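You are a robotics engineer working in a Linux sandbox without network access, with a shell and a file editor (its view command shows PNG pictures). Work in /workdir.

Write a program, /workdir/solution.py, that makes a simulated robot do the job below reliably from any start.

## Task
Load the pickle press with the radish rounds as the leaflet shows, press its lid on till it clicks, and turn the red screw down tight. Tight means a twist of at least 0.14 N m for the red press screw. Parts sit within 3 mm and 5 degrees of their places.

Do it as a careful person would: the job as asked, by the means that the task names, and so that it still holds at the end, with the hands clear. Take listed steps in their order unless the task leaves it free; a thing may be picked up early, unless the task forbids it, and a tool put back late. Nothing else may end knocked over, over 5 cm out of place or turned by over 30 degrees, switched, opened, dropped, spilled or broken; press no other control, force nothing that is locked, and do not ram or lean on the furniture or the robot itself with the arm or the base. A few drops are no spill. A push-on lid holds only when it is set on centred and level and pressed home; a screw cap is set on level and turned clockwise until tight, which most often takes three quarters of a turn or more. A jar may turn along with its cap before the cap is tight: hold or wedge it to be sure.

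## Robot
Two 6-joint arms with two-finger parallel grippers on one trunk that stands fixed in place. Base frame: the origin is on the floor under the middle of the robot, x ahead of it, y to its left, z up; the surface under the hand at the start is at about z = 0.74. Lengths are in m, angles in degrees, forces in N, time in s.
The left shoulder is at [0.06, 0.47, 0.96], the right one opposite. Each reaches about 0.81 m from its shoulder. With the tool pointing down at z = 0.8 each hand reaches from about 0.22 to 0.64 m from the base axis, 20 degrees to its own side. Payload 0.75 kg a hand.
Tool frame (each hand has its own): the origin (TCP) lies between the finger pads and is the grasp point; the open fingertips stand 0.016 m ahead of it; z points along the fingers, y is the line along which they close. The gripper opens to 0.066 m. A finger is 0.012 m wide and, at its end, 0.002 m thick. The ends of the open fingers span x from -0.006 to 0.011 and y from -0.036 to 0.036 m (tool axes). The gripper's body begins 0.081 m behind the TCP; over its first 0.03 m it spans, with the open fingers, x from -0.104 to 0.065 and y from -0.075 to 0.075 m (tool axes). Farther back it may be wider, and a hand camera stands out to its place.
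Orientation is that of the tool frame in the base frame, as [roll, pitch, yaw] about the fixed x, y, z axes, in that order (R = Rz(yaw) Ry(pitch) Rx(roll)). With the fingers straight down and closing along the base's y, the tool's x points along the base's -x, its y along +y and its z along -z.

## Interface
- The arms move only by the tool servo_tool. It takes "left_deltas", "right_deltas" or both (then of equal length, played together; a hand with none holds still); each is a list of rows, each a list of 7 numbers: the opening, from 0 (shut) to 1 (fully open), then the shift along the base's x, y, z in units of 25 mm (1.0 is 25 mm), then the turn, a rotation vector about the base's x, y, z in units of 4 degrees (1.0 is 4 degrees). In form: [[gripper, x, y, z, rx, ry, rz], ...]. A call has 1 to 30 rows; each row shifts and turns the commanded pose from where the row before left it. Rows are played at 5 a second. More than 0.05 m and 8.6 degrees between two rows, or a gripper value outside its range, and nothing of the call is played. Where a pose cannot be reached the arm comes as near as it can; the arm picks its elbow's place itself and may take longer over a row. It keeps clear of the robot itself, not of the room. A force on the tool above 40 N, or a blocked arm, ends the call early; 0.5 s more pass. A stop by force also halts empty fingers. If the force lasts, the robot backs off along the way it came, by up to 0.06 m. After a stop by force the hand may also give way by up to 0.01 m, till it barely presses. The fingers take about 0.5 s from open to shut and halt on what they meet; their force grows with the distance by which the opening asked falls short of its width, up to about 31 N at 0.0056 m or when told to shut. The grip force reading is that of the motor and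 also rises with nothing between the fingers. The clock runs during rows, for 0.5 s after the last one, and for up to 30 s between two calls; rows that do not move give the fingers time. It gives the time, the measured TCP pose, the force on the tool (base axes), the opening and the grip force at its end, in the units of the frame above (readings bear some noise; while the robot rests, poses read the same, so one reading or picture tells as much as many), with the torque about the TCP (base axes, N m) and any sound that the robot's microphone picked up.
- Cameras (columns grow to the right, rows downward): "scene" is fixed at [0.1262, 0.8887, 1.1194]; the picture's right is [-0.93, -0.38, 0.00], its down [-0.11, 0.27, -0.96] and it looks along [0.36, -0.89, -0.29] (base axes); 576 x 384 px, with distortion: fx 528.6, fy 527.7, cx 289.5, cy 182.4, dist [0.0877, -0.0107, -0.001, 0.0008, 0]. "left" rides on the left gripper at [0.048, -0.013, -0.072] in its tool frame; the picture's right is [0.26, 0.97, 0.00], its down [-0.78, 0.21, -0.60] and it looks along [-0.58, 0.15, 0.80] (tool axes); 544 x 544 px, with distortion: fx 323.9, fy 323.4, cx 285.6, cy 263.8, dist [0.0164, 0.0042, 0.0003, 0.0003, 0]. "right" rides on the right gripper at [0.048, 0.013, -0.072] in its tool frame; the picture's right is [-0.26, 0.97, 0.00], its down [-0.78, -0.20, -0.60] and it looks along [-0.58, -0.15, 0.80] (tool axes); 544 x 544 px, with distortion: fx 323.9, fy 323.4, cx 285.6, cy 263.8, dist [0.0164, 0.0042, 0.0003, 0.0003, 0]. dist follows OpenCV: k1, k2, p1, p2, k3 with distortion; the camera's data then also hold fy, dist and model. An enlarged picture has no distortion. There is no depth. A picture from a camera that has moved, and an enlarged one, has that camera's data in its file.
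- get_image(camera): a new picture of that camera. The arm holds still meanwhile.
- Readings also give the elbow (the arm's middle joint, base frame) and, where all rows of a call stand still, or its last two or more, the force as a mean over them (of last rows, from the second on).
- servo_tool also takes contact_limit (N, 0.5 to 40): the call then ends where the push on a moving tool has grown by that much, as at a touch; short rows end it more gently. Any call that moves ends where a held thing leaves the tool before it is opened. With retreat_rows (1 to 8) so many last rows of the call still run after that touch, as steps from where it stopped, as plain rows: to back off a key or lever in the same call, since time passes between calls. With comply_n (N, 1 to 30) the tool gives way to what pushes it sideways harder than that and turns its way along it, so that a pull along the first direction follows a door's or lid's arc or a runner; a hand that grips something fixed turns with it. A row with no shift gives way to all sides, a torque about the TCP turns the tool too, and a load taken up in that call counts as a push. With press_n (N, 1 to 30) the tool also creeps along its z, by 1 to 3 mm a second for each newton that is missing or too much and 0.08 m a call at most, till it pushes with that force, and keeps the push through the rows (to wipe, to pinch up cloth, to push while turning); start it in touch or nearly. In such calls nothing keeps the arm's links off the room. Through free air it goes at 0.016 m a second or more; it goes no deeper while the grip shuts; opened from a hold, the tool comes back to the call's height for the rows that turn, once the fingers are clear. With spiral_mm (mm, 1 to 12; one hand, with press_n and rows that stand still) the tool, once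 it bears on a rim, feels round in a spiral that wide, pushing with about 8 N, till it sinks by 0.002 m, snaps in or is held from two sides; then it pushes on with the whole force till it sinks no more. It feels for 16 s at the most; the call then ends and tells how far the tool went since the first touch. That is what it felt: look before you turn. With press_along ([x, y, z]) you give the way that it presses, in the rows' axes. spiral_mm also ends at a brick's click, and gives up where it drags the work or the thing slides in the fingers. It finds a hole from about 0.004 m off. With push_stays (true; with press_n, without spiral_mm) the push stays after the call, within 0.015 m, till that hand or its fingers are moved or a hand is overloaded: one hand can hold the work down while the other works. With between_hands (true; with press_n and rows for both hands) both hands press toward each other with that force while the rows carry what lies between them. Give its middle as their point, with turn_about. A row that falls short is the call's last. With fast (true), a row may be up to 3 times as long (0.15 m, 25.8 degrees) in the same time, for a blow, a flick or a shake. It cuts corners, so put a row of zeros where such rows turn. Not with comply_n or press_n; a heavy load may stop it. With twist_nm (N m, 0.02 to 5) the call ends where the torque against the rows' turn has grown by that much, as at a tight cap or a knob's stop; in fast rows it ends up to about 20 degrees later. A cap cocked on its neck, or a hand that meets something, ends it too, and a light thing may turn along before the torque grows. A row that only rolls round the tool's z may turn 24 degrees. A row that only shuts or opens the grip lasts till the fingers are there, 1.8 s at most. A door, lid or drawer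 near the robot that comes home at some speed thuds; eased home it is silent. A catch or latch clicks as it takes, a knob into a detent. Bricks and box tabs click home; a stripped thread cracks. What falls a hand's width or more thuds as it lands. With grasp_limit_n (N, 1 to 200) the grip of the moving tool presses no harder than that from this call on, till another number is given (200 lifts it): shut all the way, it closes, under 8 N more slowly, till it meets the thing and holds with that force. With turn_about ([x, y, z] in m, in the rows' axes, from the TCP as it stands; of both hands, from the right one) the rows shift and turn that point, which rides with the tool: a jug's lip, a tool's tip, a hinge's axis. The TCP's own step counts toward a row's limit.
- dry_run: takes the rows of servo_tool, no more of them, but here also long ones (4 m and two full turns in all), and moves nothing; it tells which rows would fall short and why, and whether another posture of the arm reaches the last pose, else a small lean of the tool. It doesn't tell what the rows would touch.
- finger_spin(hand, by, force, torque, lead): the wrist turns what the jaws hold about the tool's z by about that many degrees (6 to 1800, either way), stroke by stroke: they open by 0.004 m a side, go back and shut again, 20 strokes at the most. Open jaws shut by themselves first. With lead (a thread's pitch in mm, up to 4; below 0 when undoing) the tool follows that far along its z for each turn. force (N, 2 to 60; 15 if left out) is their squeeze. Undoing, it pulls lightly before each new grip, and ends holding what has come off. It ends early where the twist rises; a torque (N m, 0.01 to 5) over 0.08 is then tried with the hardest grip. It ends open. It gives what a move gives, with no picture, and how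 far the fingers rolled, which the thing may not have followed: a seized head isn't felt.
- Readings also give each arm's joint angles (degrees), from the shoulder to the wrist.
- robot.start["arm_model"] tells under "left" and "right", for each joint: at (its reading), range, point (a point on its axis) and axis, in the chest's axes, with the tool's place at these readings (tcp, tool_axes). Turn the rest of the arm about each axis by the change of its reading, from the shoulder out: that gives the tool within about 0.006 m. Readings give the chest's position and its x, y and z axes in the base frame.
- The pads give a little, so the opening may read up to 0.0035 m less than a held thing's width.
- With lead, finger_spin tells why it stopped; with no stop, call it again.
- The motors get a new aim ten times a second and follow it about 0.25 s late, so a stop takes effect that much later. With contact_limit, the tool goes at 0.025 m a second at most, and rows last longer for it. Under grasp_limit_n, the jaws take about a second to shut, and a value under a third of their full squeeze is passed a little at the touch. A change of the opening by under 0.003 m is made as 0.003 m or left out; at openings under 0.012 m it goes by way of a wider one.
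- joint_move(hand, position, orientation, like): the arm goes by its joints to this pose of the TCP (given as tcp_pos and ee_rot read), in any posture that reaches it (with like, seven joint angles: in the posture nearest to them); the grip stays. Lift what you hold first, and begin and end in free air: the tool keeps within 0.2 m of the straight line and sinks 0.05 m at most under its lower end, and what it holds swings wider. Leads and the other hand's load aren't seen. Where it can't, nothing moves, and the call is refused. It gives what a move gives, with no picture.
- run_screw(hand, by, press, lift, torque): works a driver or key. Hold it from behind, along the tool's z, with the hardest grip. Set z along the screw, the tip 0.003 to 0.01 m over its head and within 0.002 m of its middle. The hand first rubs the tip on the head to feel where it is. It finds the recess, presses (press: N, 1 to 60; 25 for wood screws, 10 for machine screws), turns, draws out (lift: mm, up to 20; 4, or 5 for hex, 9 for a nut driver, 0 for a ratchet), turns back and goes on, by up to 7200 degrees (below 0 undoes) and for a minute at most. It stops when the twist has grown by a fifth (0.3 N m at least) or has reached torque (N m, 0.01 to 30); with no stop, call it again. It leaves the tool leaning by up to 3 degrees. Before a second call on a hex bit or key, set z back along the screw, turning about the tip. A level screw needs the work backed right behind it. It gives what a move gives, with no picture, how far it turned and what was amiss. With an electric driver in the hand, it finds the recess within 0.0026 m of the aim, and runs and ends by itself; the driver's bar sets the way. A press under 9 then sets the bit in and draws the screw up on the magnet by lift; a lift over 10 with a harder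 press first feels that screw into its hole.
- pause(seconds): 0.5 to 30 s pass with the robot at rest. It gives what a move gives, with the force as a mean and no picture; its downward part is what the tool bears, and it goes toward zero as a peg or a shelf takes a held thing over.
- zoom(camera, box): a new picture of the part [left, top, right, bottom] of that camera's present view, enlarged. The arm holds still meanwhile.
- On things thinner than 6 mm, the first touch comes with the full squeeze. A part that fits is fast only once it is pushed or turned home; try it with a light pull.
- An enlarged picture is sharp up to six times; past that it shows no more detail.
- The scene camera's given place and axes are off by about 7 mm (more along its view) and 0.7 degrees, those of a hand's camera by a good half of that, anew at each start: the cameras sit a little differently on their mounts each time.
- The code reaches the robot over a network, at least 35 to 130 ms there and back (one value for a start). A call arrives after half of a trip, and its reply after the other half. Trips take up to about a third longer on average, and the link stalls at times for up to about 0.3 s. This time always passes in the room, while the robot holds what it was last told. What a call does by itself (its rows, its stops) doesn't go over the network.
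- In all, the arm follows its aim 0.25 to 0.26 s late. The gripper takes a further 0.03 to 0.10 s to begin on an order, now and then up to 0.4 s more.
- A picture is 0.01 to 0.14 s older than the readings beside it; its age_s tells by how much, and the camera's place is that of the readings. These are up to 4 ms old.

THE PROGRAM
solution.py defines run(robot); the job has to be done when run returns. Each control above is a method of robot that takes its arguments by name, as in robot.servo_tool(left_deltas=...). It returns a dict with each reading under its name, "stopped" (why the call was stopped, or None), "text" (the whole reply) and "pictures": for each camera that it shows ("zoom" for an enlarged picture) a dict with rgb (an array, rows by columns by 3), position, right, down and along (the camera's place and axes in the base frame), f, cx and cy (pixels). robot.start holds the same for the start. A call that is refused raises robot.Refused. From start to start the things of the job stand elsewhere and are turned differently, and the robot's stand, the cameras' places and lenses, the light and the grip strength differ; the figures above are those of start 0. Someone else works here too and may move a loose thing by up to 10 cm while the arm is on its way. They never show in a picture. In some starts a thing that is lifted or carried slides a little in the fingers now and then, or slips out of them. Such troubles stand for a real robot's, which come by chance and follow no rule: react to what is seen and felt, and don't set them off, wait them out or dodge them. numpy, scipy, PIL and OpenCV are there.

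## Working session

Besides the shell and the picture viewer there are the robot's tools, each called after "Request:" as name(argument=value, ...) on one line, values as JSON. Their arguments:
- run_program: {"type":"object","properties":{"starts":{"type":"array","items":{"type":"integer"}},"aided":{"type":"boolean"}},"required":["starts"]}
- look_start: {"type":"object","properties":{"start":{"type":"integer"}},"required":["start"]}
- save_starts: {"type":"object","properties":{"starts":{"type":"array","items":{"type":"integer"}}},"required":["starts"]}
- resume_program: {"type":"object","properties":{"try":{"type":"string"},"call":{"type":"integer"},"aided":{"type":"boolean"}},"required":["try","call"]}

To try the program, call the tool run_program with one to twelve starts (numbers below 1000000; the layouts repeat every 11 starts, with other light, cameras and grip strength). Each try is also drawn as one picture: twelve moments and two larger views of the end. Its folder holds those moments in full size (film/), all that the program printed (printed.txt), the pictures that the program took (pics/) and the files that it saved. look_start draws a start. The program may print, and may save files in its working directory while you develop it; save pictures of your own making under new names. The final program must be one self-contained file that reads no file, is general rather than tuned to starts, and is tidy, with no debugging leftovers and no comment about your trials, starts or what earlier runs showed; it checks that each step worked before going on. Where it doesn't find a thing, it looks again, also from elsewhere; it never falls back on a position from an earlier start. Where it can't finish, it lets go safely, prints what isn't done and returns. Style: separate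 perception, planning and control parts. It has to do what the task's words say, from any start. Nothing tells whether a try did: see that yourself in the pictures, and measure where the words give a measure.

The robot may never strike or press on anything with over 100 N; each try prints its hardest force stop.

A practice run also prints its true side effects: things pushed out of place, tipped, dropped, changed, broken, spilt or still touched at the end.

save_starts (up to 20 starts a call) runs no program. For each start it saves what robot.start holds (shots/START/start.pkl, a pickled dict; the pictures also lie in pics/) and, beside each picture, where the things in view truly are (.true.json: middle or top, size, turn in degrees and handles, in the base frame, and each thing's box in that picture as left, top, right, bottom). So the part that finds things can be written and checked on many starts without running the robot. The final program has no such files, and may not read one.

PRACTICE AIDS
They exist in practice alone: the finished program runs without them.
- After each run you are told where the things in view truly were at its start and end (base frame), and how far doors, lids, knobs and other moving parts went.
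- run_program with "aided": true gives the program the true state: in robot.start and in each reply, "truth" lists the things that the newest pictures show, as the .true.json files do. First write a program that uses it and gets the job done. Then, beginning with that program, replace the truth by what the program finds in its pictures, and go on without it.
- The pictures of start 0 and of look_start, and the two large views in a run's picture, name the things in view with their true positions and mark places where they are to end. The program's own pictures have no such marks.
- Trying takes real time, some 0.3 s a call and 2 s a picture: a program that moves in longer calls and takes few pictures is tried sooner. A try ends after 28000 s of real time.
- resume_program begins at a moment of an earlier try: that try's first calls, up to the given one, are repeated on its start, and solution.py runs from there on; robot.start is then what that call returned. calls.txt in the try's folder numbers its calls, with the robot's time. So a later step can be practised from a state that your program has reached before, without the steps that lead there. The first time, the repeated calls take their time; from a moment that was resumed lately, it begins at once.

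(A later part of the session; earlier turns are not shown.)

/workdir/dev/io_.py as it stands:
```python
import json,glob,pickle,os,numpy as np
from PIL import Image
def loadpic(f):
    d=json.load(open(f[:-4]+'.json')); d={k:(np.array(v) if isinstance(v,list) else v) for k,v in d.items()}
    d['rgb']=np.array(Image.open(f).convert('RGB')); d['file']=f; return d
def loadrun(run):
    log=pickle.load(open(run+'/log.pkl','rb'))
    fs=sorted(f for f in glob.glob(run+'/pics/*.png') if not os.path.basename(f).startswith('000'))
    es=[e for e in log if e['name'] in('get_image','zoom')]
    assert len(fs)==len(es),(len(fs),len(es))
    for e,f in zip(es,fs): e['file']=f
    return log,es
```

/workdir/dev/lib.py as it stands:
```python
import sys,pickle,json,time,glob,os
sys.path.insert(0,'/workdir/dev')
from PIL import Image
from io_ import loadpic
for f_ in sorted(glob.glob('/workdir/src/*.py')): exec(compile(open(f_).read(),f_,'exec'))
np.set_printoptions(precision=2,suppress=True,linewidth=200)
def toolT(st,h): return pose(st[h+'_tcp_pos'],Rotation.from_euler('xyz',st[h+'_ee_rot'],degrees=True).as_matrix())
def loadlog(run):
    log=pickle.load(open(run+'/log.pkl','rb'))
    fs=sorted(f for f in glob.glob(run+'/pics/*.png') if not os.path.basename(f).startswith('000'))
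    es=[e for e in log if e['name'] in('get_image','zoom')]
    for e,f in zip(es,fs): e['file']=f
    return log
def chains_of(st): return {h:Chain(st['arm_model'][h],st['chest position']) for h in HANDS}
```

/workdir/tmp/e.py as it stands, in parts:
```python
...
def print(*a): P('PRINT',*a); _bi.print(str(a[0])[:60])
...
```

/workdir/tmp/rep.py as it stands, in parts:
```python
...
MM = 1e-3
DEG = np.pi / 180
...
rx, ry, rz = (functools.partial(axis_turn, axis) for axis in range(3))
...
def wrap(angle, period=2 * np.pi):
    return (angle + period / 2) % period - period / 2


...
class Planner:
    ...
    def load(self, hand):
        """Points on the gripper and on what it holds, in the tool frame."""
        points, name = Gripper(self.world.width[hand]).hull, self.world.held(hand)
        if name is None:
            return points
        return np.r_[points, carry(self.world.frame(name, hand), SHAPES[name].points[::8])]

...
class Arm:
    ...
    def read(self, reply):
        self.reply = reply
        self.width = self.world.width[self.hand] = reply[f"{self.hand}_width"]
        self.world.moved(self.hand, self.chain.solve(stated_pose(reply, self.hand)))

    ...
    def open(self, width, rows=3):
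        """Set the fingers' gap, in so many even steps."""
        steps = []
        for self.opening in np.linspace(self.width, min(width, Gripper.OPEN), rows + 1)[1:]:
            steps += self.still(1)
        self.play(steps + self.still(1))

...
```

Request:
run_program(starts=[138,139,140,141,142,143,144,145,146,147,148], aided=true)

```text
start 138: the program ran to its end; ended at 857 s after 401 calls; force stops 0; side effects: none; picture: runs/038_start138/film.png
truly, at the start (base frame, m): pickle press tub middle [0.44, -0.047, 0.773], turned -91.0 degrees; drain rack middle [0.29, -0.039, 0.753], turned -90.0 degrees; pressure plate middle [0.313, 0.108, 0.751], turned -88.0 degrees; radish round middle [0.3, -0.215, 0.758], turned -3.0 degrees; radish round middle [0.354, -0.146, 0.757], turned 4.0 degrees; radish round middle [0.614, -0.054, 0.751], turned 176.0 degrees; radish round middle [0.606, -0.171, 0.751], turned -25.0 degrees; pickle press lid middle [0.453, 0.113, 0.757], turned -87.0 degrees; red press screw middle [0.423, -0.169, 0.769], turned -101.0 degrees; blue guest cup middle [0.423, -0.28, 0.773], turned -90.0 degrees; steel tea infuser middle [0.283, -0.28, 0.762], turned -90.0 degrees; tea ball middle [0.353, -0.28, 0.751], turned -90.0 degrees; radish dish middle [0.39, -0.177, 0.744], turned -86.0 degrees; screw holder middle [0.565, 0.02, 0.755], turned -90.0 degrees; wooden saucer middle [0.523, -0.28, 0.746], turned -90.0 degrees; pink napkin middle [0.367, -0.48, 0.746], its own corners [[0.253, -0.389, 0.744], [0.267, -0.633, 0.753], [0.369, -0.406, 0.745], [0.502, -0.374, 0.744]], 66% lying open
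truly, at the end (base frame, m): pickle press tub middle [0.433, -0.053, 0.773], turned -93.0 degrees; drain rack middle [0.434, -0.053, 0.756], turned -93.0 degrees; pressure plate middle [0.434, -0.053, 0.783], turned 177.0 degrees; radish round middle [0.408, -0.024, 0.761], turned -98.0 degrees; radish round middle [0.458, -0.082, 0.761], turned 97.0 degrees; radish round middle [0.404, -0.079, 0.761], turned -82.0 degrees; pickle press lid middle [0.433, -0.053, 0.816], turned 176.0 degrees; red press screw middle [0.433, -0.053, 0.823], turned 162.0 degrees; steel tea infuser middle [0.283, -0.28, 0.762], turned -90.0 degrees; pink napkin middle [0.367, -0.48, 0.746], its own corners [[0.253, -0.389, 0.744], [0.267, -0.633, 0.753], [0.369, -0.406, 0.745], [0.502, -0.374, 0.744]], 66% lying open; tea ball middle [0.353, -0.28, 0.751], turned -90.0 degrees; blue guest cup middle [0.423, -0.28, 0.773], turned -90.0 degrees; radish dish middle [0.39, -0.177, 0.744], turned -86.0 degrees; wooden saucer middle [0.523, -0.28, 0.746], turned -90.0 degrees; blue cup lid middle [0.62, -0.31, 0.755], turned -90.0 degrees
The press is loaded, its lid has clicked and the screw is ti

start 139: the program ran to its end; ended at 1004 s after 467 calls; force stops 0; side effects: none; picture: runs/038_start139/film.png
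truly, at the start (base frame, m): pickle press tub middle [0.49, -0.1, 0.773], turned -6.0 degrees; drain rack middle [0.349, -0.101, 0.753], turned 11.0 degrees; pressure plate middle [0.37, 0.045, 0.751], turned -92.0 degrees; radish round middle [0.352, -0.22, 0.759], turned -94.0 degrees; radish round middle [0.421, -0.225, 0.759], turned -94.0 degrees; radish round middle [0.676, -0.217, 0.751], turned 157.0 degrees; radish round middle [0.558, -0.22, 0.759], turned -1.0 degrees; pickle press lid middle [0.5, 0.053, 0.757], turned -89.0 degrees; red press screw middle [0.645, -0.137, 0.761], turned -4.0 degrees; steel tea infuser middle [0.333, -0.33, 0.762], turned -90.0 degrees; tea ball middle [0.403, -0.33, 0.751], turned -90.0 degrees; radish dish middle [0.455, -0.227, 0.744], turned -94.0 degrees; blue guest cup middle [0.473, -0.33, 0.773], turned -90.0 degrees; screw holder middle [0.615, -0.03, 0.755], turned -90.0 degrees; wooden saucer middle [0.573, -0.33, 0.746], turned -90.0 degrees; pink napkin middle [0.417, -0.53, 0.746], its own corners [[0.303, -0.439, 0.744], [0.317, -0.683, 0.753], [0.419, -0.456, 0.745], [0.552, -0.424, 0.744]], 66% lying open
truly, at the end (base frame, m): pickle press tub middle [0.484, -0.111, 0.773], turned -6.0 degrees; drain rack middle [0.483, -0.11, 0.756], turned -6.0 degrees; pressure plate middle [0.483, -0.11, 0.783], turned -96.0 degrees; radish round middle [0.509, -0.138, 0.761], turned -9.0 degrees; radish round middle [0.452, -0.132, 0.761], turned 2.0 degrees; pickle press lid middle [0.484, -0.111, 0.816], turned -6.0 degrees; red press screw middle [0.484, -0.111, 0.823], turned 55.0 degrees; steel tea infuser middle [0.333, -0.33, 0.762], turned -90.0 degrees; tea ball middle [0.403, -0.33, 0.751],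 turned -90.0 degrees; pink napkin middle [0.417, -0.53, 0.746], its own corners [[0.303, -0.439, 0.744], [0.317, -0.683, 0.753], [0.419, -0.456, 0.745], [0.552, -0.424, 0.744]], 66% lying open; blue guest cup middle [0.473, -0.33, 0.773], turned -90.0 degrees; radish dish middle [0.455, -0.227, 0.744], turned -94.0 degrees; wooden saucer middle [0.573, -0.33, 0.746], turned -90.0 degrees
The press is loaded, its lid has clicked and the screw is ti

start 140: the program ran to its end; ended at 978 s after 474 calls; force stops 0; side effects: none; picture: runs/038_start140/film.png
truly, at the start (base frame, m): pickle press tub middle [0.461, 0.049, 0.773], turned -90.0 degrees; drain rack middle [0.295, 0.044, 0.753], turned -83.0 degrees; pressure plate middle [0.313, 0.212, 0.751], turned -91.0 degrees; radish round middle [0.288, -0.072, 0.759], turned 30.0 degrees; radish round middle [0.462, -0.094, 0.759], turned 118.0 degrees; radish round middle [0.631, 0.167, 0.751], turned 95.0 degrees; radish round middle [0.551, -0.09, 0.759], turned -164.0 degrees; pickle press lid middle [0.445, 0.214, 0.757], turned -92.0 degrees; red press screw middle [0.634, 0.083, 0.761], turned -145.0 degrees; steel tea infuser middle [0.283, -0.18, 0.762], turned -90.0 degrees; tea ball middle [0.353, -0.18, 0.751], turned -90.0 degrees; blue guest cup middle [0.423, -0.18, 0.773], turned -90.0 degrees; radish dish middle [0.423, -0.072, 0.744], turned -95.0 degrees; wooden saucer middle [0.523, -0.18, 0.746], turned -90.0 degrees; screw holder middle [0.565, 0.12, 0.755], turned -90.0 degrees; pink napkin middle [0.367, -0.38, 0.746], its own corners [[0.253, -0.289, 0.744], [0.266, -0.533, 0.753], [0.369, -0.306, 0.745], [0.502, -0.274, 0.744]], 66% lying open
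truly, at the end (base frame, m): pickle press tub middle [0.459, 0.051, 0.773], turned -92.0 degrees; drain rack middle [0.458, 0.051, 0.756], turned -93.0 degrees; pressure plate middle [0.459, 0.05, 0.783], turned -3.0 degrees; radish round middle [0.429, 0.024, 0.761], turned 22.0 degrees; radish round middle [0.485, 0.022, 0.761], turned 96.0 degrees; pickle press lid middle [0.459, 0.051, 0.816], turned -93.0 degrees; red press screw middle [0.459, 0.051, 0.823], turned 117.0 degrees; pink napkin middle [0.367, -0.38, 0.746], its own corners [[0.253, -0.289, 0.744], [0.266, -0.533, 0.753], [0.369, -0.306, 0.745], [0.502, -0.274, 0.744]], 66% lying open; steel tea infuser middle [0.283, -0.18, 0.762], turned -90.0 degrees; tea ball middle [0.353, -0.18, 0.751], turned -90.0 degrees; blue guest cup middle [0.423, -0.18, 0.773], turned -90.0 degrees; wooden saucer middle [0.523, -0.18, 0.746], turned -90.0 degrees
the left arm was stopped: left hand out of reach, approached
The press is loaded, its lid has clicked and the screw is ti

start 141: the program ran to its end; ended at 973 s after 466 calls; force stops 0; side effects: none; picture: runs/038_start141/film.png
truly, at the start (base frame, m): pickle press tub middle [0.454, 0.149, 0.773], turned -90.0 degrees; drain rack middle [0.305, 0.178, 0.753], turned -85.0 degrees; pressure plate middle [0.294, 0.315, 0.751], turned -96.0 degrees; radish round middle [0.308, 0.049, 0.759], turned 173.0 degrees; radish round middle [0.382, -0.003, 0.756], turned 103.0 degrees; radish round middle [0.626, 0.146, 0.751], turned -80.0 degrees; radish round middle [0.602, 0.052, 0.751], turned -97.0 degrees; pickle press lid middle [0.448, 0.297, 0.757], turned -94.0 degrees; red press screw middle [0.506, 0.034,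 0.769], turned 161.0 degrees; steel tea infuser middle [0.283, -0.08, 0.762], turned -90.0 degrees; tea ball middle [0.353, -0.08, 0.751], turned -90.0 degrees; blue guest cup middle [0.423, -0.08, 0.773], turned -90.0 degrees; radish dish middle [0.401, 0.032, 0.744], turned -92.0 degrees; wooden saucer middle [0.523, -0.08, 0.746], turned -90.0 degrees; pink napkin middle [0.367, -0.28, 0.746], its own corners [[0.253, -0.189, 0.744], [0.266, -0.433, 0.753], [0.369, -0.206, 0.745], [0.502, -0.174, 0.744]], 66% lying open; blue cup lid middle [0.62, -0.11, 0.755], turned -90.0 degrees
truly, at the end (base frame, m): pickle press tub middle [0.456, 0.157, 0.773], turned -91.0 degrees; drain rack middle [0.456, 0.157, 0.756], turned -91.0 degrees; pressure plate middle [0.457, 0.157, 0.783], turned -91.0 degrees; radish round middle [0.426, 0.186, 0.761], turned 174.0 degrees; radish round middle [0.426, 0.129, 0.761], turned -172.0 degrees; radish round middle [0.48, 0.184, 0.761], turned -24.0 degrees; pickle press lid middle [0.456, 0.157, 0.816], turned 179.0 degrees; red press screw middle [0.456, 0.157, 0.823], turned -2.0 degrees; pink napkin middle [0.367, -0.28, 0.746], its own corners [[0.253, -0.189, 0.744], [0.266, -0.433, 0.753], [0.369, -0.206, 0.745], [0.502, -0.174, 0.744]], 66% lying open; steel tea infuser middle [0.283, -0.08, 0.762], turned -90.0 degrees; screw holder middle [0.565, 0.22, 0.755], turned -90.0 degrees
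the radish 4 is not where it was; trying again
The press is loaded, its lid has clicked and the screw is ti

start 142: the program ran to its end; ended at 1010 s after 485 calls; force stops 0; side effects: none; picture: runs/038_start142/film.png
truly, at the start (base frame, m): pickle press tub middle [0.453, 0.095, 0.773], turned -90.0 degrees; drain rack middle [0.303, 0.104, 0.753], turned -92.0 degrees; pressure plate middle [0.285, 0.246, 0.751], turned 162.0 degrees; radish round middle [0.287, -0.057, 0.758], turned 60.0 degrees; radish round middle [0.361, -0.025, 0.759], turned -90.0 degrees; radish round middle [0.614, 0.081, 0.751], turned -164.0 degrees; radish round middle [0.545, -0.036, 0.755], turned 153.0 degrees; pickle press lid middle [0.454, 0.246, 0.757], turned -85.0 degrees; red press screw middle [0.595, 0.273, 0.761], turned 59.0 degrees; steel tea infuser middle [0.283, -0.13, 0.762], turned -90.0 degrees; blue guest cup middle [0.423, -0.13, 0.773], turned -90.0 degrees; tea ball middle [0.353, -0.13, 0.751], turned -90.0 degrees; radish dish middle [0.395, -0.025, 0.744], turned -90.0 degrees; wooden saucer middle [0.523, -0.13, 0.746], turned -90.0 degrees; pink napkin middle [0.367, -0.33, 0.746], its own corners [[0.253, -0.239, 0.744], [0.266, -0.483, 0.753], [0.369, -0.256, 0.745], [0.502, -0.224, 0.744]], 66% lying open; screw holder middle [0.565, 0.17, 0.755], turned -90.0 degrees
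truly, at the end (base frame, m): pickle press tub middle [0.454, 0.101, 0.773], turned -94.0 degrees; drain rack middle [0.453, 0.1, 0.756], turned -94.0 degrees; pressure plate middle [0.453, 0.101, 0.783], turned 86.0 degrees; radish round middle [0.478, 0.071, 0.761], turned 126.0 degrees; radish round middle [0.423, 0.075, 0.761], turned -81.0 degrees; pickle press lid middle [0.454, 0.101, 0.816], turned -94.0 degrees; red press screw middle [0.454, 0.101, 0.823], turned -18.0 degrees; pink napkin middle [0.367, -0.33, 0.746], its own corners [[0.253, -0.239, 0.744], [0.266, -0.483, 0.753], [0.369, -0.256, 0.745], [0.502, -0.224, 0.744]], 66% lying open; steel tea infuser middle [0.283, -0.13, 0.762], turned -90.0 degrees; tea ball middle [0.353, -0.13, 0.751], turned -90.0 degrees; blue guest cup middle [0.423, -0.13, 0.773], turned -90.0 degrees
the rack slipped out of the fingers; trying again
The press is loaded, its lid has clicked and the screw is ti

start 143: the program ran to its end; ended at 977 s after 441 calls; force stops 0; side effects: none; picture: runs/038_start143/film.png
truly, at the start (base frame, m): pickle press tub middle [0.442, 0.082, 0.773], turned -90.0 degrees; drain rack middle [0.31, 0.095, 0.753], turned -88.0 degrees; pressure plate middle [0.314, 0.222, 0.751], turned -88.0 degrees; radish round middle [0.35, -0.068, 0.755], turned -105.0 degrees; radish round middle [0.576, 0.023, 0.751], turned 79.0 degrees; radish round middle [0.408, -0.05, 0.759], turned -90.0 degrees; radish round middle [0.58, -0.048, 0.751], turned 79.0 degrees; pickle press lid middle [0.455, 0.261, 0.757], turned -86.0 degrees; red press screw middle [0.598, 0.239, 0.761], turned 84.0 degrees; radish dish middle [0.395, -0.025, 0.744], turned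 -90.0 degrees; steel tea infuser middle [0.283, -0.13, 0.762], turned -90.0 degrees; tea ball middle [0.353, -0.13, 0.751], turned -90.0 degrees; blue guest cup middle [0.423, -0.13, 0.773], turned -90.0 degrees; wooden saucer middle [0.523, -0.13, 0.746], turned -90.0 degrees; pink napkin middle [0.367, -0.33, 0.746], its own corners [[0.253, -0.239, 0.744], [0.266, -0.483, 0.753], [0.369, -0.256, 0.745], [0.502, -0.224, 0.744]], 66% lying open; blue cup lid middle [0.62, -0.16, 0.755], turned -90.0 degrees
truly, at the end (base frame, m): pickle press tub middle [0.438, 0.084, 0.773], turned -90.0 degrees; drain rack middle [0.439, 0.084, 0.756], turned -90.0 degrees; pressure plate middle [0.439, 0.083, 0.783], turned -90.0 degrees; radish round middle [0.411, 0.058, 0.761], turned -14.0 degrees; radish round middle [0.466, 0.054, 0.761], turned -69.0 degrees; radish round middle [0.41, 0.109, 0.761], turned 80.0 degrees; pickle press lid middle [0.438, 0.084, 0.816], turned 180.0 degrees; red press screw middle [0.438, 0.084, 0.823], turned 0.0 degrees; pink napkin middle [0.367, -0.33, 0.746], its own corners [[0.253, -0.239, 0.744], [0.266, -0.483, 0.753], [0.369, -0.256, 0.745], [0.502, -0.224, 0.744]], 66% lying open; steel tea infuser middle [0.283, -0.13, 0.762], turned -90.0 degrees; tea ball middle [0.353, -0.13, 0.751], turned -90.0 degrees; blue guest cup middle [0.423, -0.13, 0.773], turned -90.0 degrees
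the radish 3 is not where it was; trying again
The press is loaded, its lid has clicked and the screw is ti

start 144: the program ran to its end; ended at 1262 s after 550 calls; force stops 0; side effects: none; picture: runs/038_start144/film.png
truly, at the start (base frame, m): pickle press tub middle [0.446, -0.045, 0.773], turned -94.0 degrees; drain rack middle [0.291, -0.038, 0.753], turned -94.0 degrees; pressure plate middle [0.29, 0.115, 0.751], turned -91.0 degrees; radish round middle [0.269, -0.178, 0.757], turned -29.0 degrees; radish round middle [0.377, -0.164, 0.759], turned -92.0 degrees; radish round middle [0.479, -0.181, 0.759], turned 114.0 degrees; radish round middle [0.56, -0.192, 0.755], turned -51.0 degrees; pickle press lid middle [0.45, 0.113, 0.757], turned -79.0 degrees; red press screw middle [0.609, -0.101, 0.761], turned 30.0 degrees; blue guest cup middle [0.423, -0.28, 0.773], turned -90.0 degrees; steel tea infuser middle [0.283, -0.28, 0.762], turned -90.0 degrees; tea ball middle [0.353, -0.28, 0.751], turned -90.0 degrees; radish dish middle [0.412, -0.165, 0.744], turned -92.0 degrees; wooden saucer middle [0.523, -0.28, 0.746], turned -90.0 degrees; screw holder middle [0.565, 0.02, 0.755], turned -90.0 degrees; pink napkin middle [0.367, -0.48, 0.746], its own corners [[0.253, -0.389, 0.744], [0.266, -0.633, 0.753], [0.369, -0.406, 0.745], [0.502, -0.374, 0.744]], 66% lying open
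truly, at the end (base frame, m): pickle press tub middle [0.431, -0.044, 0.773], turned 59.0 degrees; drain rack middle [0.431, -0.044, 0.756], turned 59.0 degrees; pressure plate middle [0.431, -0.044, 0.783], turned 59.0 degrees; radish round middle [0.422, -0.006, 0.761], turned -74.0 degrees; radish round middle [0.469, -0.033, 0.761], turned -33.0 degrees; radish round middle [0.443, -0.082, 0.761], turned -55.0 degrees; radish round middle [0.395, -0.052, 0.761], turned 120.0 degrees; pickle press lid middle [0.431, -0.044, 0.816], turned 149.0 degrees; red press screw middle [0.431, -0.044, 0.823], turned 15.0 degrees; steel tea infuser middle [0.283, -0.28, 0.762], turned -90.0 degrees; pink napkin middle [0.367, -0.48, 0.746], its own corners [[0.253, -0.389, 0.744], [0.266, -0.633, 0.753], [0.369, -0.406, 0.745], [0.502, -0.374, 0.744]], 66% lying open; tea ball middle [0.353, -0.28, 0.751], turned -90.0 degrees; blue guest cup middle [0.423, -0.28, 0.773], turned -90.0 degrees; wooden saucer middle [0.523, -0.28, 0.746], turned -90.0 degrees; radish dish middle [0.412, -0.165, 0.744], turned -92.0 degrees
the radish 4 slipped out of the fingers; trying again
the screw slipped out of the fingers; trying again
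the screw or the lid is not where it was; trying again
The press is loaded, its lid has clicked and the screw is ti

start 145: the program ran to its end; ended at 873 s after 399 calls; force stops 0; side effects: none; picture: runs/038_start145/film.png
truly, at the start (base frame, m): pickle press tub middle [0.454, -0.046, 0.773], turned -84.0 degrees; drain rack middle [0.29, -0.053, 0.753], turned -90.0 degrees; pressure plate middle [0.303, 0.091, 0.751], turned 165.0 degrees; radish round middle [0.288, -0.162, 0.759], turned -91.0 degrees; radish round middle [0.358, -0.181, 0.759], turned -21.0 degrees; radish round middle [0.426, -0.164, 0.759], turned -91.0 degrees; radish round middle [0.606, -0.184, 0.751], turned 175.0 degrees; pickle press lid middle [0.458, 0.105, 0.757], turned -96.0 degrees; red press screw middle [0.611, -0.1, 0.761], turned -22.0 degrees; blue guest cup middle [0.423, -0.28, 0.773], turned -90.0 degrees; steel tea infuser middle [0.283, -0.28, 0.762], turned -90.0 degrees; tea ball middle [0.353, -0.28, 0.751], turned -90.0 degrees; radish dish middle [0.392, -0.164, 0.744], turned -91.0 degrees; screw holder middle [0.565, 0.02, 0.755], turned -90.0 degrees; wooden saucer middle [0.523, -0.28, 0.746], turned -90.0 degrees; pink napkin middle [0.367, -0.48, 0.746], its own corners [[0.253, -0.389, 0.744], [0.266, -0.633, 0.753], [0.369, -0.406, 0.745], [0.502, -0.374, 0.744]], 66% lying open
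truly, at the end (base frame, m): pickle press tub middle [0.453, -0.061, 0.773], turned -87.0 degrees; drain rack middle [0.452, -0.06, 0.756], turned -87.0 degrees; pressure plate middle [0.454, -0.06, 0.783], turned 93.0 degrees; radish round middle [0.425, -0.087, 0.761], turned 162.0 degrees; radish round middle [0.421, -0.033, 0.761], turned -46.0 degrees; radish round middle [0.481, -0.087, 0.761], turned 105.0 degrees; pickle press lid middle [0.453, -0.061, 0.816], turned -177.0 degrees; red press screw middle [0.453, -0.061, 0.823], turned 49.0 degrees; steel tea infuser middle [0.283, -0.28, 0.762], turned -90.0 degrees; pink napkin middle [0.367, -0.48, 0.746], its own corners [[0.253, -0.389, 0.744], [0.266, -0.633, 0.753], [0.369, -0.406, 0.745], [0.502, -0.374, 0.744]], 66% lying open; tea ball middle [0.353, -0.28, 0.751], turned -90.0 degrees; blue guest cup middle [0.423, -0.28, 0.773], turned -90.0 degrees; radish dish middle [0.392, -0.164, 0.744], turned -91.0 degrees; wooden saucer middle [0.523, -0.28, 0.746], turned -90.0 degrees; blue cup lid middle [0.62, -0.31, 0.755], turned -90.0 degrees
The press is loaded, its lid has clicked and the screw is ti

start 146: the program ran to its end; ended at 176 s after 76 calls; force stops 0; side effects: none; picture: runs/038_start146/film.png
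truly, at the start (base frame, m): pickle press tub middle [0.449, 0.043, 0.773], turned -88.0 degrees; drain rack middle [0.298, 0.035, 0.753], turned -81.0 degrees; pressure plate middle [0.304, 0.199, 0.751], turned 167.0 degrees; radish round middle [0.273, -0.114, 0.757], turned 139.0 degrees; radish round middle [0.367, -0.078, 0.759], turned -88.0 degrees; radish round middle [0.529, -0.056, 0.759], turned 107.0 degrees; radish round middle [0.608, 0.203, 0.751], turned -8.0 degrees; pickle press lid middle [0.453, 0.193, 0.757], turned -90.0 degrees; red press screw middle [0.638, 0.069, 0.761], turned -177.0 degrees; steel tea infuser middle [0.283, -0.18, 0.762], turned -90.0 degrees; radish dish middle [0.401, -0.077, 0.744], turned -88.0 degrees; blue guest cup middle [0.423, -0.18, 0.773], turned -90.0 degrees; tea ball middle [0.353, -0.18, 0.751], turned -90.0 degrees; wooden saucer middle [0.523, -0.18, 0.746], turned -90.0 degrees; screw holder middle [0.565, 0.12, 0.755], turned -90.0 degrees; pink napkin middle [0.367, -0.38, 0.746], its own corners [[0.253, -0.289, 0.744], [0.266, -0.533, 0.753], [0.369, -0.306, 0.745], [0.502, -0.274, 0.744]], 66% lying open
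truly, at the end (base frame, m): pickle press tub middle [0.447, 0.042, 0.773], turned -88.0 degrees; drain rack middle [0.447, 0.043, 0.756], turned -88.0 degrees; pressure plate middle [0.304, 0.199, 0.751], turned 167.0 degrees; radish round middle [0.273, -0.114, 0.757], turned 139.0 degrees; radish round middle [0.367, -0.078, 0.759], turned -88.0 degrees; radish round middle [0.416, 0.072, 0.761], turned 72.0 degrees; radish round middle [0.608, 0.203, 0.751], turned -8.0 degrees; pickle press lid middle [0.453, 0.193, 0.757], turned -90.0 degrees; red press screw middle [0.638, 0.069, 0.761], turned -177.0 degrees; pink napkin middle [0.367, -0.38, 0.746], its own corners [[0.253, -0.289, 0.744], [0.266, -0.533, 0.753], [0.369, -0.306, 0.745], [0.502, -0.274, 0.744]], 66% lying open; steel tea infuser middle [0.283, -0.18, 0.762], turned -90.0 degrees; tea ball middle [0.353, -0.18, 0.751], turned -90.0 degrees; blue guest cup middle [0.423, -0.18, 0.773], turned -90.0 degrees; wooden saucer middle [0.523, -0.18, 0.746], turned -90.0 degrees; radish dish middle [0.401, -0.077, 0.744], turned -88.0 degrees
Stopped: no hand can straighten the radish 4. Not done: lay

start 147: the program ran to its end; ended at 890 s after 431 calls; force stops 0; side effects: none; picture: runs/038_start147/film.png
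truly, at the start (base frame, m): pickle press tub middle [0.453, -0.055, 0.773], turned -90.0 degrees; drain rack middle [0.314, -0.051, 0.753], turned -95.0 degrees; pressure plate middle [0.401, 0.082, 0.751], turned -3.0 degrees; radish round middle [0.281, -0.158, 0.759], turned -94.0 degrees; radish round middle [0.35, -0.162, 0.759], turned -94.0 degrees; radish round middle [0.465, -0.189, 0.759], turned -97.0 degrees; radish round middle [0.613, -0.119, 0.751], turned 125.0 degrees; pickle press lid middle [0.593, 0.125, 0.757], turned 176.0 degrees; red press screw middle [0.622, -0.21, 0.761], turned -108.0 degrees; blue guest cup middle [0.423, -0.28, 0.773], turned -90.0 degrees; radish dish middle [0.384, -0.164, 0.744], turned -94.0 degrees; steel tea infuser middle [0.283, -0.28, 0.762], turned -90.0 degrees; tea ball middle [0.353, -0.28, 0.751], turned -90.0 degrees; screw holder middle [0.565, 0.02, 0.755], turned -90.0 degrees; wooden saucer middle [0.523, -0.28, 0.746], turned -90.0 degrees; blue cup lid middle [0.62, -0.31, 0.755], turned -90.0 degrees
truly, at the end (base frame, m): pickle press tub middle [0.463, -0.048, 0.773], turned -94.0 degrees; drain rack middle [0.464, -0.049, 0.756], turned -94.0 degrees; pressure plate middle [0.464, -0.049, 0.783], turned -4.0 degrees; radish round middle [0.437, -0.019, 0.761], turned -97.0 degrees; radish round middle [0.434, -0.076, 0.761], turned 152.0 degrees; radish round middle [0.493, -0.024, 0.761], turned 167.0 degrees; pickle press lid middle [0.463, -0.048, 0.816], turned 176.0 degrees; red press screw middle [0.463, -0.048, 0.823], turned 42.0 degrees; steel tea infuser middle [0.283, -0.28, 0.762], turned -90.0 degrees; pink napkin middle [0.367, -0.48, 0.746], its own corners [[0.253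, -0.389, 0.744], [0.267, -0.633, 0.753], [0.369, -0.406, 0.745], [0.502, -0.374, 0.744]], 66% lying open; tea ball middle [0.353, -0.28, 0.751], turned -90.0 degrees; blue guest cup middle [0.423, -0.28, 0.773], turned -90.0 degrees; radish dish middle [0.384, -0.164, 0.744], turned -94.0 degrees; wooden saucer middle [0.523, -0.28, 0.746], turned -90.0 degrees; blue cup lid middle [0.62, -0.31, 0.755], turned -90.0 degrees
The press is loaded, its lid has clicked and the screw is ti

start 148: the program ran to its end; ended at 923 s after 435 calls; force stops 0; side effects: none; picture: runs/038_start148/film.png
truly, at the start (base frame, m): pickle press tub middle [0.453, -0.055, 0.773], turned -90.0 degrees; drain rack middle [0.312, -0.057, 0.753], turned -80.0 degrees; pressure plate middle [0.297, 0.082, 0.751], turned -99.0 degrees; radish round middle [0.317, -0.179, 0.759], turned 179.0 degrees; radish round middle [0.383, -0.182, 0.759], turned -9.0 degrees; radish round middle [0.56, -0.09, 0.751], turned 122.0 degrees; radish round middle [0.582, -0.16, 0.751], turned 82.0 degrees; pickle press lid middle [0.442, 0.088, 0.757], turned -92.0 degrees; red press screw middle [0.558, -0.029, 0.761], turned -121.0 degrees; blue guest cup middle [0.423, -0.28, 0.773], turned -90.0 degrees; radish dish middle [0.378, -0.178, 0.744], turned -84.0 degrees; steel tea infuser middle [0.283, -0.28, 0.762], turned -90.0 degrees; tea ball middle [0.353, -0.28, 0.751], turned -90.0 degrees; wooden saucer middle [0.523, -0.28, 0.746], turned -90.0 degrees; pink napkin middle [0.367, -0.48, 0.746], its own corners [[0.253, -0.389, 0.744], [0.266, -0.633, 0.753], [0.369, -0.406, 0.745], [0.502, -0.374, 0.744]], 66% lying open; blue cup lid middle [0.62, -0.31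, 0.755], turned -90.0 degrees
truly, at the end (base frame, m): pickle press tub middle [0.451, -0.049, 0.773], turned -92.0 degrees; drain rack middle [0.452, -0.049, 0.756], turned -93.0 degrees; pressure plate middle [0.452, -0.049, 0.783], turned 178.0 degrees; radish round middle [0.425, -0.021, 0.761], turned 178.0 degrees; radish round middle [0.482, -0.022, 0.761], turned 124.0 degrees; pickle press lid middle [0.451, -0.049, 0.816], turned 177.0 degrees; red press screw middle [0.451, -0.049, 0.823], turned -18.0 degrees; pink napkin middle [0.367, -0.48, 0.746], its own corners [[0.253, -0.389, 0.744], [0.266, -0.633, 0.753], [0.369, -0.406, 0.745], [0.502, -0.374, 0.744]], 66% lying open; tea ball middle [0.353, -0.28, 0.751], turned -90.0 degrees; blue guest cup middle [0.423, -0.28, 0.773], turned -90.0 degrees; radish dish middle [0.378, -0.178, 0.744], turned -84.0 degrees; wooden saucer middle [0.523, -0.28, 0.746], turned -90.0 degrees; blue cup lid middle [0.62, -0.31, 0.755], turned -90.0 degrees
The press is loaded, its lid has clicked and the screw is ti
```

```bash
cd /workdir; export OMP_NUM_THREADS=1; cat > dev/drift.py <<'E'
# usage: drift.py runs...   true radish/rack places in the tub at the marks (aided runs)
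exec(open('/workdir/dev/lib.py').read())
import re
for run in sys.argv[1:]:
    log=pickle.load(open(run+'/log.pkl','rb')); out=open(run+'/out.txt').read(); print(run)
    marks=[(m[0].split()[0][:5],int(m[1])) for m in re.findall(r'MARK (\S+ \S+) call (\d+)',out) if 'rack' not in m[0]]
    take=[int(n) for n in re.findall(r'\[(\d+)\] TAKE plate',out)]
    if not take: continue
    pts=[('check',take[0])]+[m for m in marks if m[1]>take[0] and m[0]!='inser']+[('end',len(log)-1)]
    y0=None
    for (lab,a),(_,b) in zip(pts,pts[1:]+[('',len(log))]):
        got={}
        for e in (log[a:a+10] if lab!='end' else log[-14:]):
            tr=lambda n:[t for t in e.get('truth',[]) if t['name']==n]
            if not tr('pickle press tub'): continue
            t=tr('pickle press tub')[0]; y0=t['yaw'] if y0 is None else y0; R=rz((wrap(y0,90)+t['yaw']-y0)*DEG)[:2,:2]
            for r in tr('radish round'):
                p=(np.array(r['centre'])-t['centre'])[:2]@R/MM; got.setdefault(tuple(np.sign(p)),p-28*np.sign(p))
            for n in('drain rack','pressure plate'):
                for r in tr(n): got.setdefault(n,(np.array(r['centre'])-t['centre'])[:2]@R/MM)
        f=lambda k:'%4.1f %4.1f'%tuple(got[k]) if k in got and np.abs(got[k]).max()<30 else '   .    .'
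        print('  %-5s %3d'%(lab,a),' | '.join(f(k) for k in[(1,1),(-1,1),(-1,-1),(1,-1),'drain rack','pressure plate']),' max %.1f'%max([np.linalg.norm(v) for k,v in got.items() if type(k)==tuple] or [0]))
E
python3 dev/drift.py runs/038_start1{38,39,40,41,42,43,45,47,48}
```

```text
runs/038_start138
  check 136  1.5  0.5 |  0.5 -0.5 |  0.5 -0.5 | -1.5  0.5 |  1.0  0.0 |    .    .  max 1.6
  lay_o 166  1.5  1.5 |  0.5  0.5 |  0.5  1.5 | -0.5  1.5 |  1.0  1.0 |  2.0  1.0  max 2.1
  press 193  2.0  1.0 |  1.0  0.0 | -0.0  1.0 | -1.0  1.0 |  1.0  0.0 |  2.0  0.0  max 2.2
  stand 204  2.0  1.0 |  1.0  0.0 | -0.0  1.0 | -1.0  1.0 |  1.0  0.0 |  2.0  0.0  max 2.2
  tight 242  2.0  2.0 |  1.0  1.0 | -0.0  1.0 | -1.0  2.0 |  1.0  1.0 |  2.0  1.0  max 2.8
  end   401  1.5  0.6 |  1.5 -0.3 |  0.4  0.5 | -1.5  0.3 |  1.1 -0.9 |  1.0  0.1  max 1.7
runs/038_start139
  check 205 -1.9  0.9 | -3.1 -0.1 | -1.2 -0.2 | -0.1  1.8 | -1.1  0.9 |    .    .  max 3.1
  lay_o 231 -1.9  0.9 | -2.1  0.0 | -0.2 -0.1 | -0.0  0.8 | -0.1  1.0 |  1.0  0.1  max 2.1
  press 262 -1.9  0.9 | -3.1 -0.1 | -1.2 -0.2 | -0.0  0.8 | -1.1  0.9 |  0.0  0.0  max 3.1
  stand 270 -1.9  0.9 | -3.1 -0.1 | -1.2 -0.2 | -0.0  0.8 | -1.1  0.9 |  1.0  0.1  max 3.1
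  tight 310 -1.9  0.9 | -2.1  0.0 | -1.3  0.8 | -0.1  1.8 | -0.1  1.0 |  0.9  1.1  max 2.1
  end   467 -2.3  4.9 | -2.6  5.0 | -1.7  4.8 | -0.4  4.8 | -1.2  1.9 | -1.1  0.9  max 5.6
runs/038_start140
  check 189  1.0 -0.0 |  1.0  1.0 | -0.0 -1.0 |  1.0  0.0 |  1.0  0.0 |    .    .  max 1.4
  lay_o 215  1.0 -0.0 | -0.0 -0.0 | -0.0 -1.0 | -0.0  0.0 |  0.0 -1.0 |  0.0 -1.0  max 1.0
  press 241  1.5 -0.5 |  1.5  0.5 |  0.5 -0.5 |  0.5 -0.5 |  1.0 -1.0 |  1.0 -0.0  max 1.6
  stand 252  1.5 -0.5 |  1.5  0.5 |  0.5 -0.5 |  0.5 -0.5 |  1.0 -0.0 |  1.0 -0.0  max 1.6
  tight 320 -0.0 -0.0 | -0.0  1.0 | -1.0  0.0 | -0.0  1.0 |  0.0  0.0 |  0.0  0.0  max 1.0
  end   474 -0.5  0.5 | -0.5  0.5 | -1.5 -0.6 | -0.6  1.4 | -1.0 -0.1 | -0.9 -1.1  max 1.7
runs/038_start141
  check 203 -1.0 -0.0 | -0.0 -0.0 |  1.0  0.0 | -0.0  0.0 |  1.0 -1.0 |    .    .  max 1.0
  lay_o 228 -1.0 -0.0 | -0.0 -0.0 |  1.0 -1.0 | -0.0  0.0 |  1.0 -1.0 | -1.0 -1.0  max 1.4
  press 254 -1.0 -1.0 | -0.0 -0.0 |  2.0 -1.0 | -0.0 -1.0 |  1.0 -1.0 |  0.0 -2.0  max 2.2
  stand 266 -1.0 -1.0 | -0.0 -0.0 |  2.0 -1.0 | -0.0 -1.0 |  1.0 -1.0 |  0.0 -2.0  max 2.2
  tight 306 -1.0 -0.0 | -0.0 -0.0 |  2.0 -1.0 | -0.0  0.0 |  1.0 -1.0 | -1.0 -1.0  max 2.2
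  end   466 -4.0 -1.0 | -2.0 -0.0 | -2.0 -1.0 | -4.0 -1.0 |  0.0 -1.0 |  1.0  0.0  max 4.1
runs/038_start142
  check 224 -1.0 -0.0 | -1.0 -1.0 | -1.0  0.0 | -1.0 -1.0 |  1.0  0.0 |    .    .  max 1.4
  lay_o 250 -1.0 -0.0 | -1.0 -0.0 | -0.0  0.0 | -1.0  0.0 |  1.0  0.0 |  1.0  1.0  max 1.0
  press 276 -0.0 -0.0 | -1.0 -1.0 | -0.0 -1.0 | -1.0 -1.0 |  1.0 -1.0 |  1.0  0.0  max 1.4
  stand 285 -1.0 -0.0 | -1.0 -1.0 | -0.0 -1.0 | -1.0 -1.0 |  1.0  0.0 |  1.0  0.0  max 1.4
  tight 327 -1.0 -0.0 | -1.0 -1.0 | -0.0 -0.0 | -1.0 -0.0 |  1.0  0.0 |  0.0  1.0  max 1.4
  end   485 -2.0 -0.1 | -3.0 -1.1 | -2.0 -0.1 | -3.0 -0.1 | -2.0 -0.1 | -2.0  0.9  max 3.1
runs/038_start143
  check 163  0.5 -0.5 | -0.4 -2.5 |  1.5  1.5 |  1.5 -1.5 |  1.0 -1.0 |    .    .  max 2.5
  lay_o 189 -4.0 -2.0 | -2.0 -3.0 | -1.0  1.0 | -1.0 -3.0 |  0.0 -1.0 |  0.0 -1.0  max 4.5
  press 216 -3.0 -2.0 | -1.0 -4.0 | -0.0  0.0 |  0.0 -3.0 |  1.0 -1.0 |  1.0 -1.0  max 4.1
  stand 225 -4.0 -2.0 | -2.0 -4.0 | -1.0  1.0 | -1.0 -3.0 |  0.0 -1.0 |  0.0 -1.0  max 4.5
  tight 267 -3.0 -3.0 | -2.0 -4.0 | -0.0  0.0 | -1.0 -3.0 |  0.0 -1.0 |  1.0 -1.0  max 4.5
  end   441 -2.4 -2.6 | -0.4 -3.5 |  0.5  0.5 |  0.5 -2.5 |  1.0 -1.0 |  1.0 -1.0  max 3.5
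runs/038_start145
  check 166 -0.1 -1.8 | -2.3 -0.7 |  0.1  1.8 |  0.1 -1.1 |  0.0  0.0 |    .    .  max 2.4
  lay_o 193 -0.0 -0.8 | -1.3 -0.8 |  0.0  0.8 |  0.0 -2.1 |  0.0  0.0 |  1.1  0.9  max 2.1
  press 224 -0.1 -1.8 | -2.3 -0.7 | -1.0  0.9 | -1.0 -2.0 | -1.0  0.1 |  0.1  1.0  max 2.4
  stand 234 -0.1 -1.8 | -2.3 -0.7 | -1.0  0.9 | -1.0 -2.0 | -1.0  0.1 |  0.1  1.0  max 2.4
  tight 259 -1.0 -0.7 | -2.3 -0.7 | -0.9  1.9 | -0.9 -1.0 | -1.0  0.1 |  0.2  2.0  max 2.4
  end   399 -0.5  0.6 | -1.5  1.6 | -0.3  3.4 | -0.4  0.5 |  0.0  0.0 |  1.0 -0.1  max 3.5
runs/038_start147
  check 208 -0.5  0.5 | -1.5  1.5 | -0.5  0.5 | -0.5 -0.5 |  0.0  1.0 |    .    .  max 2.1
  lay_o 233 -0.5 -0.5 | -1.5  0.5 | -0.5  0.5 | -0.5 -0.5 |  0.0  1.0 |  1.0  2.0  max 1.6
  press 261 -0.5 -0.5 | -1.5  0.5 | -0.5 -0.5 | -0.5 -1.5 |  0.0  1.0 |  1.0  1.0  max 1.6
  stand 270 -0.5 -0.5 | -1.5  0.5 | -0.5 -0.5 | -0.5 -1.5 |  0.0  1.0 |  1.0  1.0  max 1.6
  tight 295  0.5 -0.5 | -0.5  1.5 | -0.5  0.5 | -0.5 -0.5 |  0.0  1.0 |  0.0  1.0  max 1.6
  end   431  0.3 -2.0 | -1.0 -1.0 | -0.0 -1.0 |  0.2 -3.1 |  0.1 -1.0 |  0.1 -1.0  max 3.1
runs/038_start148
  check 174 -0.0  1.0 | -0.0  0.0 | -0.0 -1.0 | -0.0  1.0 |  1.0  1.0 |    .    .  max 1.0
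  lay_o 202  1.0  3.0 | -0.0  1.0 | -0.0  0.0 |  1.0  1.0 |  1.0  1.0 |  1.0  1.0  max 3.2
  press 229  1.0  3.0 | -0.0  1.0 |  1.0  0.0 |  1.0  1.0 |  1.0  1.0 |  1.0  1.0  max 3.2
  stand 237  1.0  2.0 |  1.0  0.0 |  1.0 -1.0 |  1.0 -0.0 |  1.0  0.0 |  1.0  0.0  max 2.2
  tight 281  1.0  2.0 | -0.0  1.0 |  1.0 -1.0 |  1.0  1.0 |  1.0  1.0 |  1.0  0.0  max 2.2
  end   435  1.1 -1.0 |  1.1 -1.9 |  0.1 -3.0 |  0.1 -2.0 |  1.0  0.0 |  0.0  0.0  max 3.0
```

```bash
cd /workdir; export OMP_NUM_THREADS=1; cat > dev/tl.py <<'E'
# usage: tl.py run first last  : true timeline (aided)
exec(open('/workdir/dev/lib.py').read())
log=pickle.load(open(sys.argv[1]+'/log.pkl','rb')); a,b=int(sys.argv[2]),int(sys.argv[3]); last=None; lastn=-9
for e in log[a:b+1]:
    tr=lambda n:[t for t in e.get('truth',[]) if t['name']==n]
    if not tr('pickle press tub'): continue
    t=tr('pickle press tub')[0]; c=np.array(t['centre']); rs=tr('radish round')
    rel=lambda n:(np.array(tr(n)[0]['centre'])-c)/MM if tr(n) else np.full(3,np.nan)
    R=rz(wrap(t['yaw'],90)*DEG)[:2,:2]; ps=np.array([(np.array(r['centre'])-c)[:2]@R/MM for r in rs]).reshape(-1,2); m=(ps-28*np.sign(ps)).mean(0)@R.T
    s=np.r_[m,rel('drain rack')[:2],rel('pressure plate')[:2]]
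    if last is None or np.nanmax(np.abs(s-last))>float(sys.argv[4]) or e['n']-lastn>=int(sys.argv[5]):
        h=[k[:-7] for k in e['args'] if k.endswith('deltas')]; h=h[0] if h else None
        print(e['n'],'%.0fs'%e['time'],e['name'][:5],'rad%d'%len(rs),np.round(m,1),'rack',s[2:4],'plate',rel('pressure plate'),[x['tilt'] for x in tr('pressure plate')],'tub',c[:2]*1000,t['yaw'],t['tilt'],'screw %.0f'%rel('red press screw')[2],h and e[h+'_force'],h and e[h+'_wrist_torque'][2]); last=s; lastn=e['n']
E
python3 dev/tl.py runs/038_start139 310 467 1.1 25; echo; python3 dev/tl.py runs/038_start141 306 467 1.1 25; echo;  python3 dev/tl.py runs/038_start143 172 189 0.9 25
```

```text
172 373s servo rad4 [ 0.8 -0.8] rack [ 1. -1.] plate [ 4. -2. 86.] [8] tub [439.  83.] -91.0 0 screw -12 [5.6, -4.9, -0.7] -0.03
174 378s servo rad4 [ 0.8 -0.8] rack [ 1. -1.] plate [ 3. -2. 87.] [8] tub [439.  83.] -91.0 0 screw -12 [-2.8, -7.4, -4.0] 0.09
177 381s servo rad4 [ 0.8 -0.8] rack [ 1. -1.] plate [ 1.  0. 63.] [8] tub [439.  83.] -91.0 0 screw -12 [-2.5, 1.2, -1.3] -0.01Traceback (most recent call last):
  File "/workdir/dev/tl.py", line 13, in <module>
    print(e['n'],'%.0fs'%e['time'],e['name'][:5],'rad%d'%len(rs),np.round(m,1),'rack',s[2:4],'plate',rel('pressure plate'),[x['tilt'] for x in tr('pressure plate')],'tub',c[:2]*1000,t['yaw'],t['tilt'],'screw %.0f'%rel('red press screw')[2],h and e[h+'_force'],h and e[h+'_wrist_torque'][2]); last=s; lastn=e['n']
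                         ~^^^^^^^^
KeyError: 'time'
Traceback (most recent call last):
  File "/workdir/dev/tl.py", line 13, in <module>
    print(e['n'],'%.0fs'%e['time'],e['name'][:5],'rad%d'%len(rs),np.round(m,1),'rack',s[2:4],'plate',rel('pressure plate'),[x['tilt'] for x in tr('pressure plate')],'tub',c[:2]*1000,t['yaw'],t['tilt'],'screw %.0f'%rel('red press screw')[2],h and e[h+'_force'],h and e[h+'_wrist_torque'][2]); last=s; lastn=e['n']
                         ~^^^^^^^^
KeyError: 'time'
Traceback (most recent call last):
  File "/workdir/dev/tl.py", line 13, in <module>
    print(e['n'],'%.0fs'%e['time'],e['name'][:5],'rad%d'%len(rs),np.round(m,1),'rack',s[2:4],'plate',rel('pressure plate'),[x['tilt'] for x in tr('pressure plate')],'tub',c[:2]*1000,t['yaw'],t['tilt'],'screw %.0f'%rel('red press screw')[2],h and e[h+'_force'],h and e[h+'_wrist_torque'][2]); last=s; lastn=e['n']
                         ~^^^^^^^^
KeyError: 'time'
```

```bash
cd /workdir; export OMP_NUM_THREADS=1; sed -i "s/e\['time'\]/e.get('time',0)/" dev/tl.py; python3 dev/tl.py runs/038_start139 310 467 1.1 25; echo; python3 dev/tl.py runs/038_start141 306 467 1.1 25; echo;  python3 dev/tl.py runs/038_start143 178 189 0.9 25
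```

```text
310 0s get_i rad4 [-1.2  1. ] rack [0. 1.] plate [ 1.  1. 10.] [0] tub [ 483. -104.] -6.0 0 screw 61 None None
324 641s servo rad4 [-0.5  1.2] rack [0. 0.] plate [ 0. -1. 10.] [0] tub [ 482. -106.] -6.0 0 screw 61 [8.9, 7.6, 0.2] 0.05
346 696s servo rad4 [-0.5  2.5] rack [-1.  1.] plate [ 0.  0. 10.] [0] tub [ 484. -106.] -6.0 0 screw 58 [-0.5, -0.2, 22.1] 0.13
371 750s servo rad4 [-1.   2.7] rack [-1.  1.] plate [ 0.  1. 10.] [0] tub [ 485. -108.] -5.0 0 screw 57 [5.8, 4.4, 24.0] 0.12
396 815s servo rad4 [-1.   2.7] rack [-1.  0.] plate [ 0.  0. 10.] [0] tub [ 485. -109.] -5.0 0 screw 55 [-0.5, 0.0, -1.2] -0.01
405 836s servo rad4 [-1.2  4. ] rack [-1.  1.] plate [ 0.  1. 10.] [0] tub [ 485. -110.] -5.0 0 screw 53 [0.2, -2.5, 19.8] 0.12
430 898s servo rad4 [-1.5  3.7] rack [-1.  1.] plate [-1.  0. 10.] [0] tub [ 485. -111.] -5.0 0 screw 52 [6.7, 5.0, 23.1] 0.1
454 972s servo rad4 [-1.2  5. ] rack [-1.  2.] plate [-1.  1. 10.] [0] tub [ 484. -112.] -6.0 0 screw 50 [4.7, 5.0, 0.5] -0.09

306 0s get_i rad4 [ 0.2 -0.2] rack [ 1. -1.] plate [-1. -1. 10.] [0] tub [448. 153.] -90.0 0 screw 61 None None
331 670s servo rad4 [-0.  0.] rack [ 1. -1.] plate [-1. -1. 10.] [0] tub [448. 153.] -90.0 0 screw 59 [5.0, -4.6, 23.0] 0.22
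356 736s servo rad4 [-0.3 -0.8] rack [ 1. -1.] plate [-1. -1. 10.] [0] tub [449. 153.] -90.0 0 screw 56 [8.9, -7.6, -0.9] -0.14
381 787s servo rad4 [-1.3 -0.8] rack [ 0. -2.] plate [-1. -2. 10.] [0] tub [450. 154.] -90.0 0 screw 55 [-7.0, 3.7, 0.2] 0.0
385 793s servo rad4 [-1.3  0.2] rack [0. 0.] plate [ 1.  0. 10.] [0] tub [452. 154.] -90.0 0 screw 55 [2.5, -1.6, -0.4] 0.0
410 854s servo rad4 [-1.3  0.2] rack [ 0. -1.] plate [ 1.  0. 10.] [0] tub [452. 155.] -90.0 0 screw 52 [-5.2, 4.6, -0.5] -0.08
429 893s servo rad4 [-3.  -0.8] rack [-1. -1.] plate [ 0. -1. 10.] [0] tub [454. 156.] -90.0 0 screw 51 [3.0, -3.0, 20.1] 0.2
454 947s servo rad4 [-2.5 -1. ] rack [ 1. -1.] plate [ 1.  0. 10.] [0] tub [455. 158.] -91.0 0 screw 50 [6.6, -4.4, 4.3] -0.27

178 0s zoom rad4 [ 0.8 -0.8] rack [ 1. -1.] plate [ 2.  0. 63.] [8] tub [439.  83.] -91.0 0 screw -12 None None
181 389s servo rad4 [-1.5 -1.5] rack [ 0. -1.] plate [ 0.  0. 31.] [2] tub [438.  85.] -90.0 0 screw -12 [-3.1, 3.1, -0.9] -0.03
182 392s servo rad4 [-2.  -1.8] rack [ 0. -1.] plate [ 0. -1. 12.] [2] tub [439.  85.] -90.0 0 screw -12 [-8.2, 8.9, 0.1] -0.01
183 0s get_i rad4 [-2.  -1.8] rack [ 0. -1.] plate [ 0.  0. 12.] [2] tub [439.  85.] -90.0 0 screw -12 None None
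184 394s servo rad4 [-2.  -1.8] rack [ 0. -1.] plate [ 0. -1. 10.] [0] tub [439.  85.] -90.0 0 screw -12 [-2.3, 1.3, 0.2] 0.0
```

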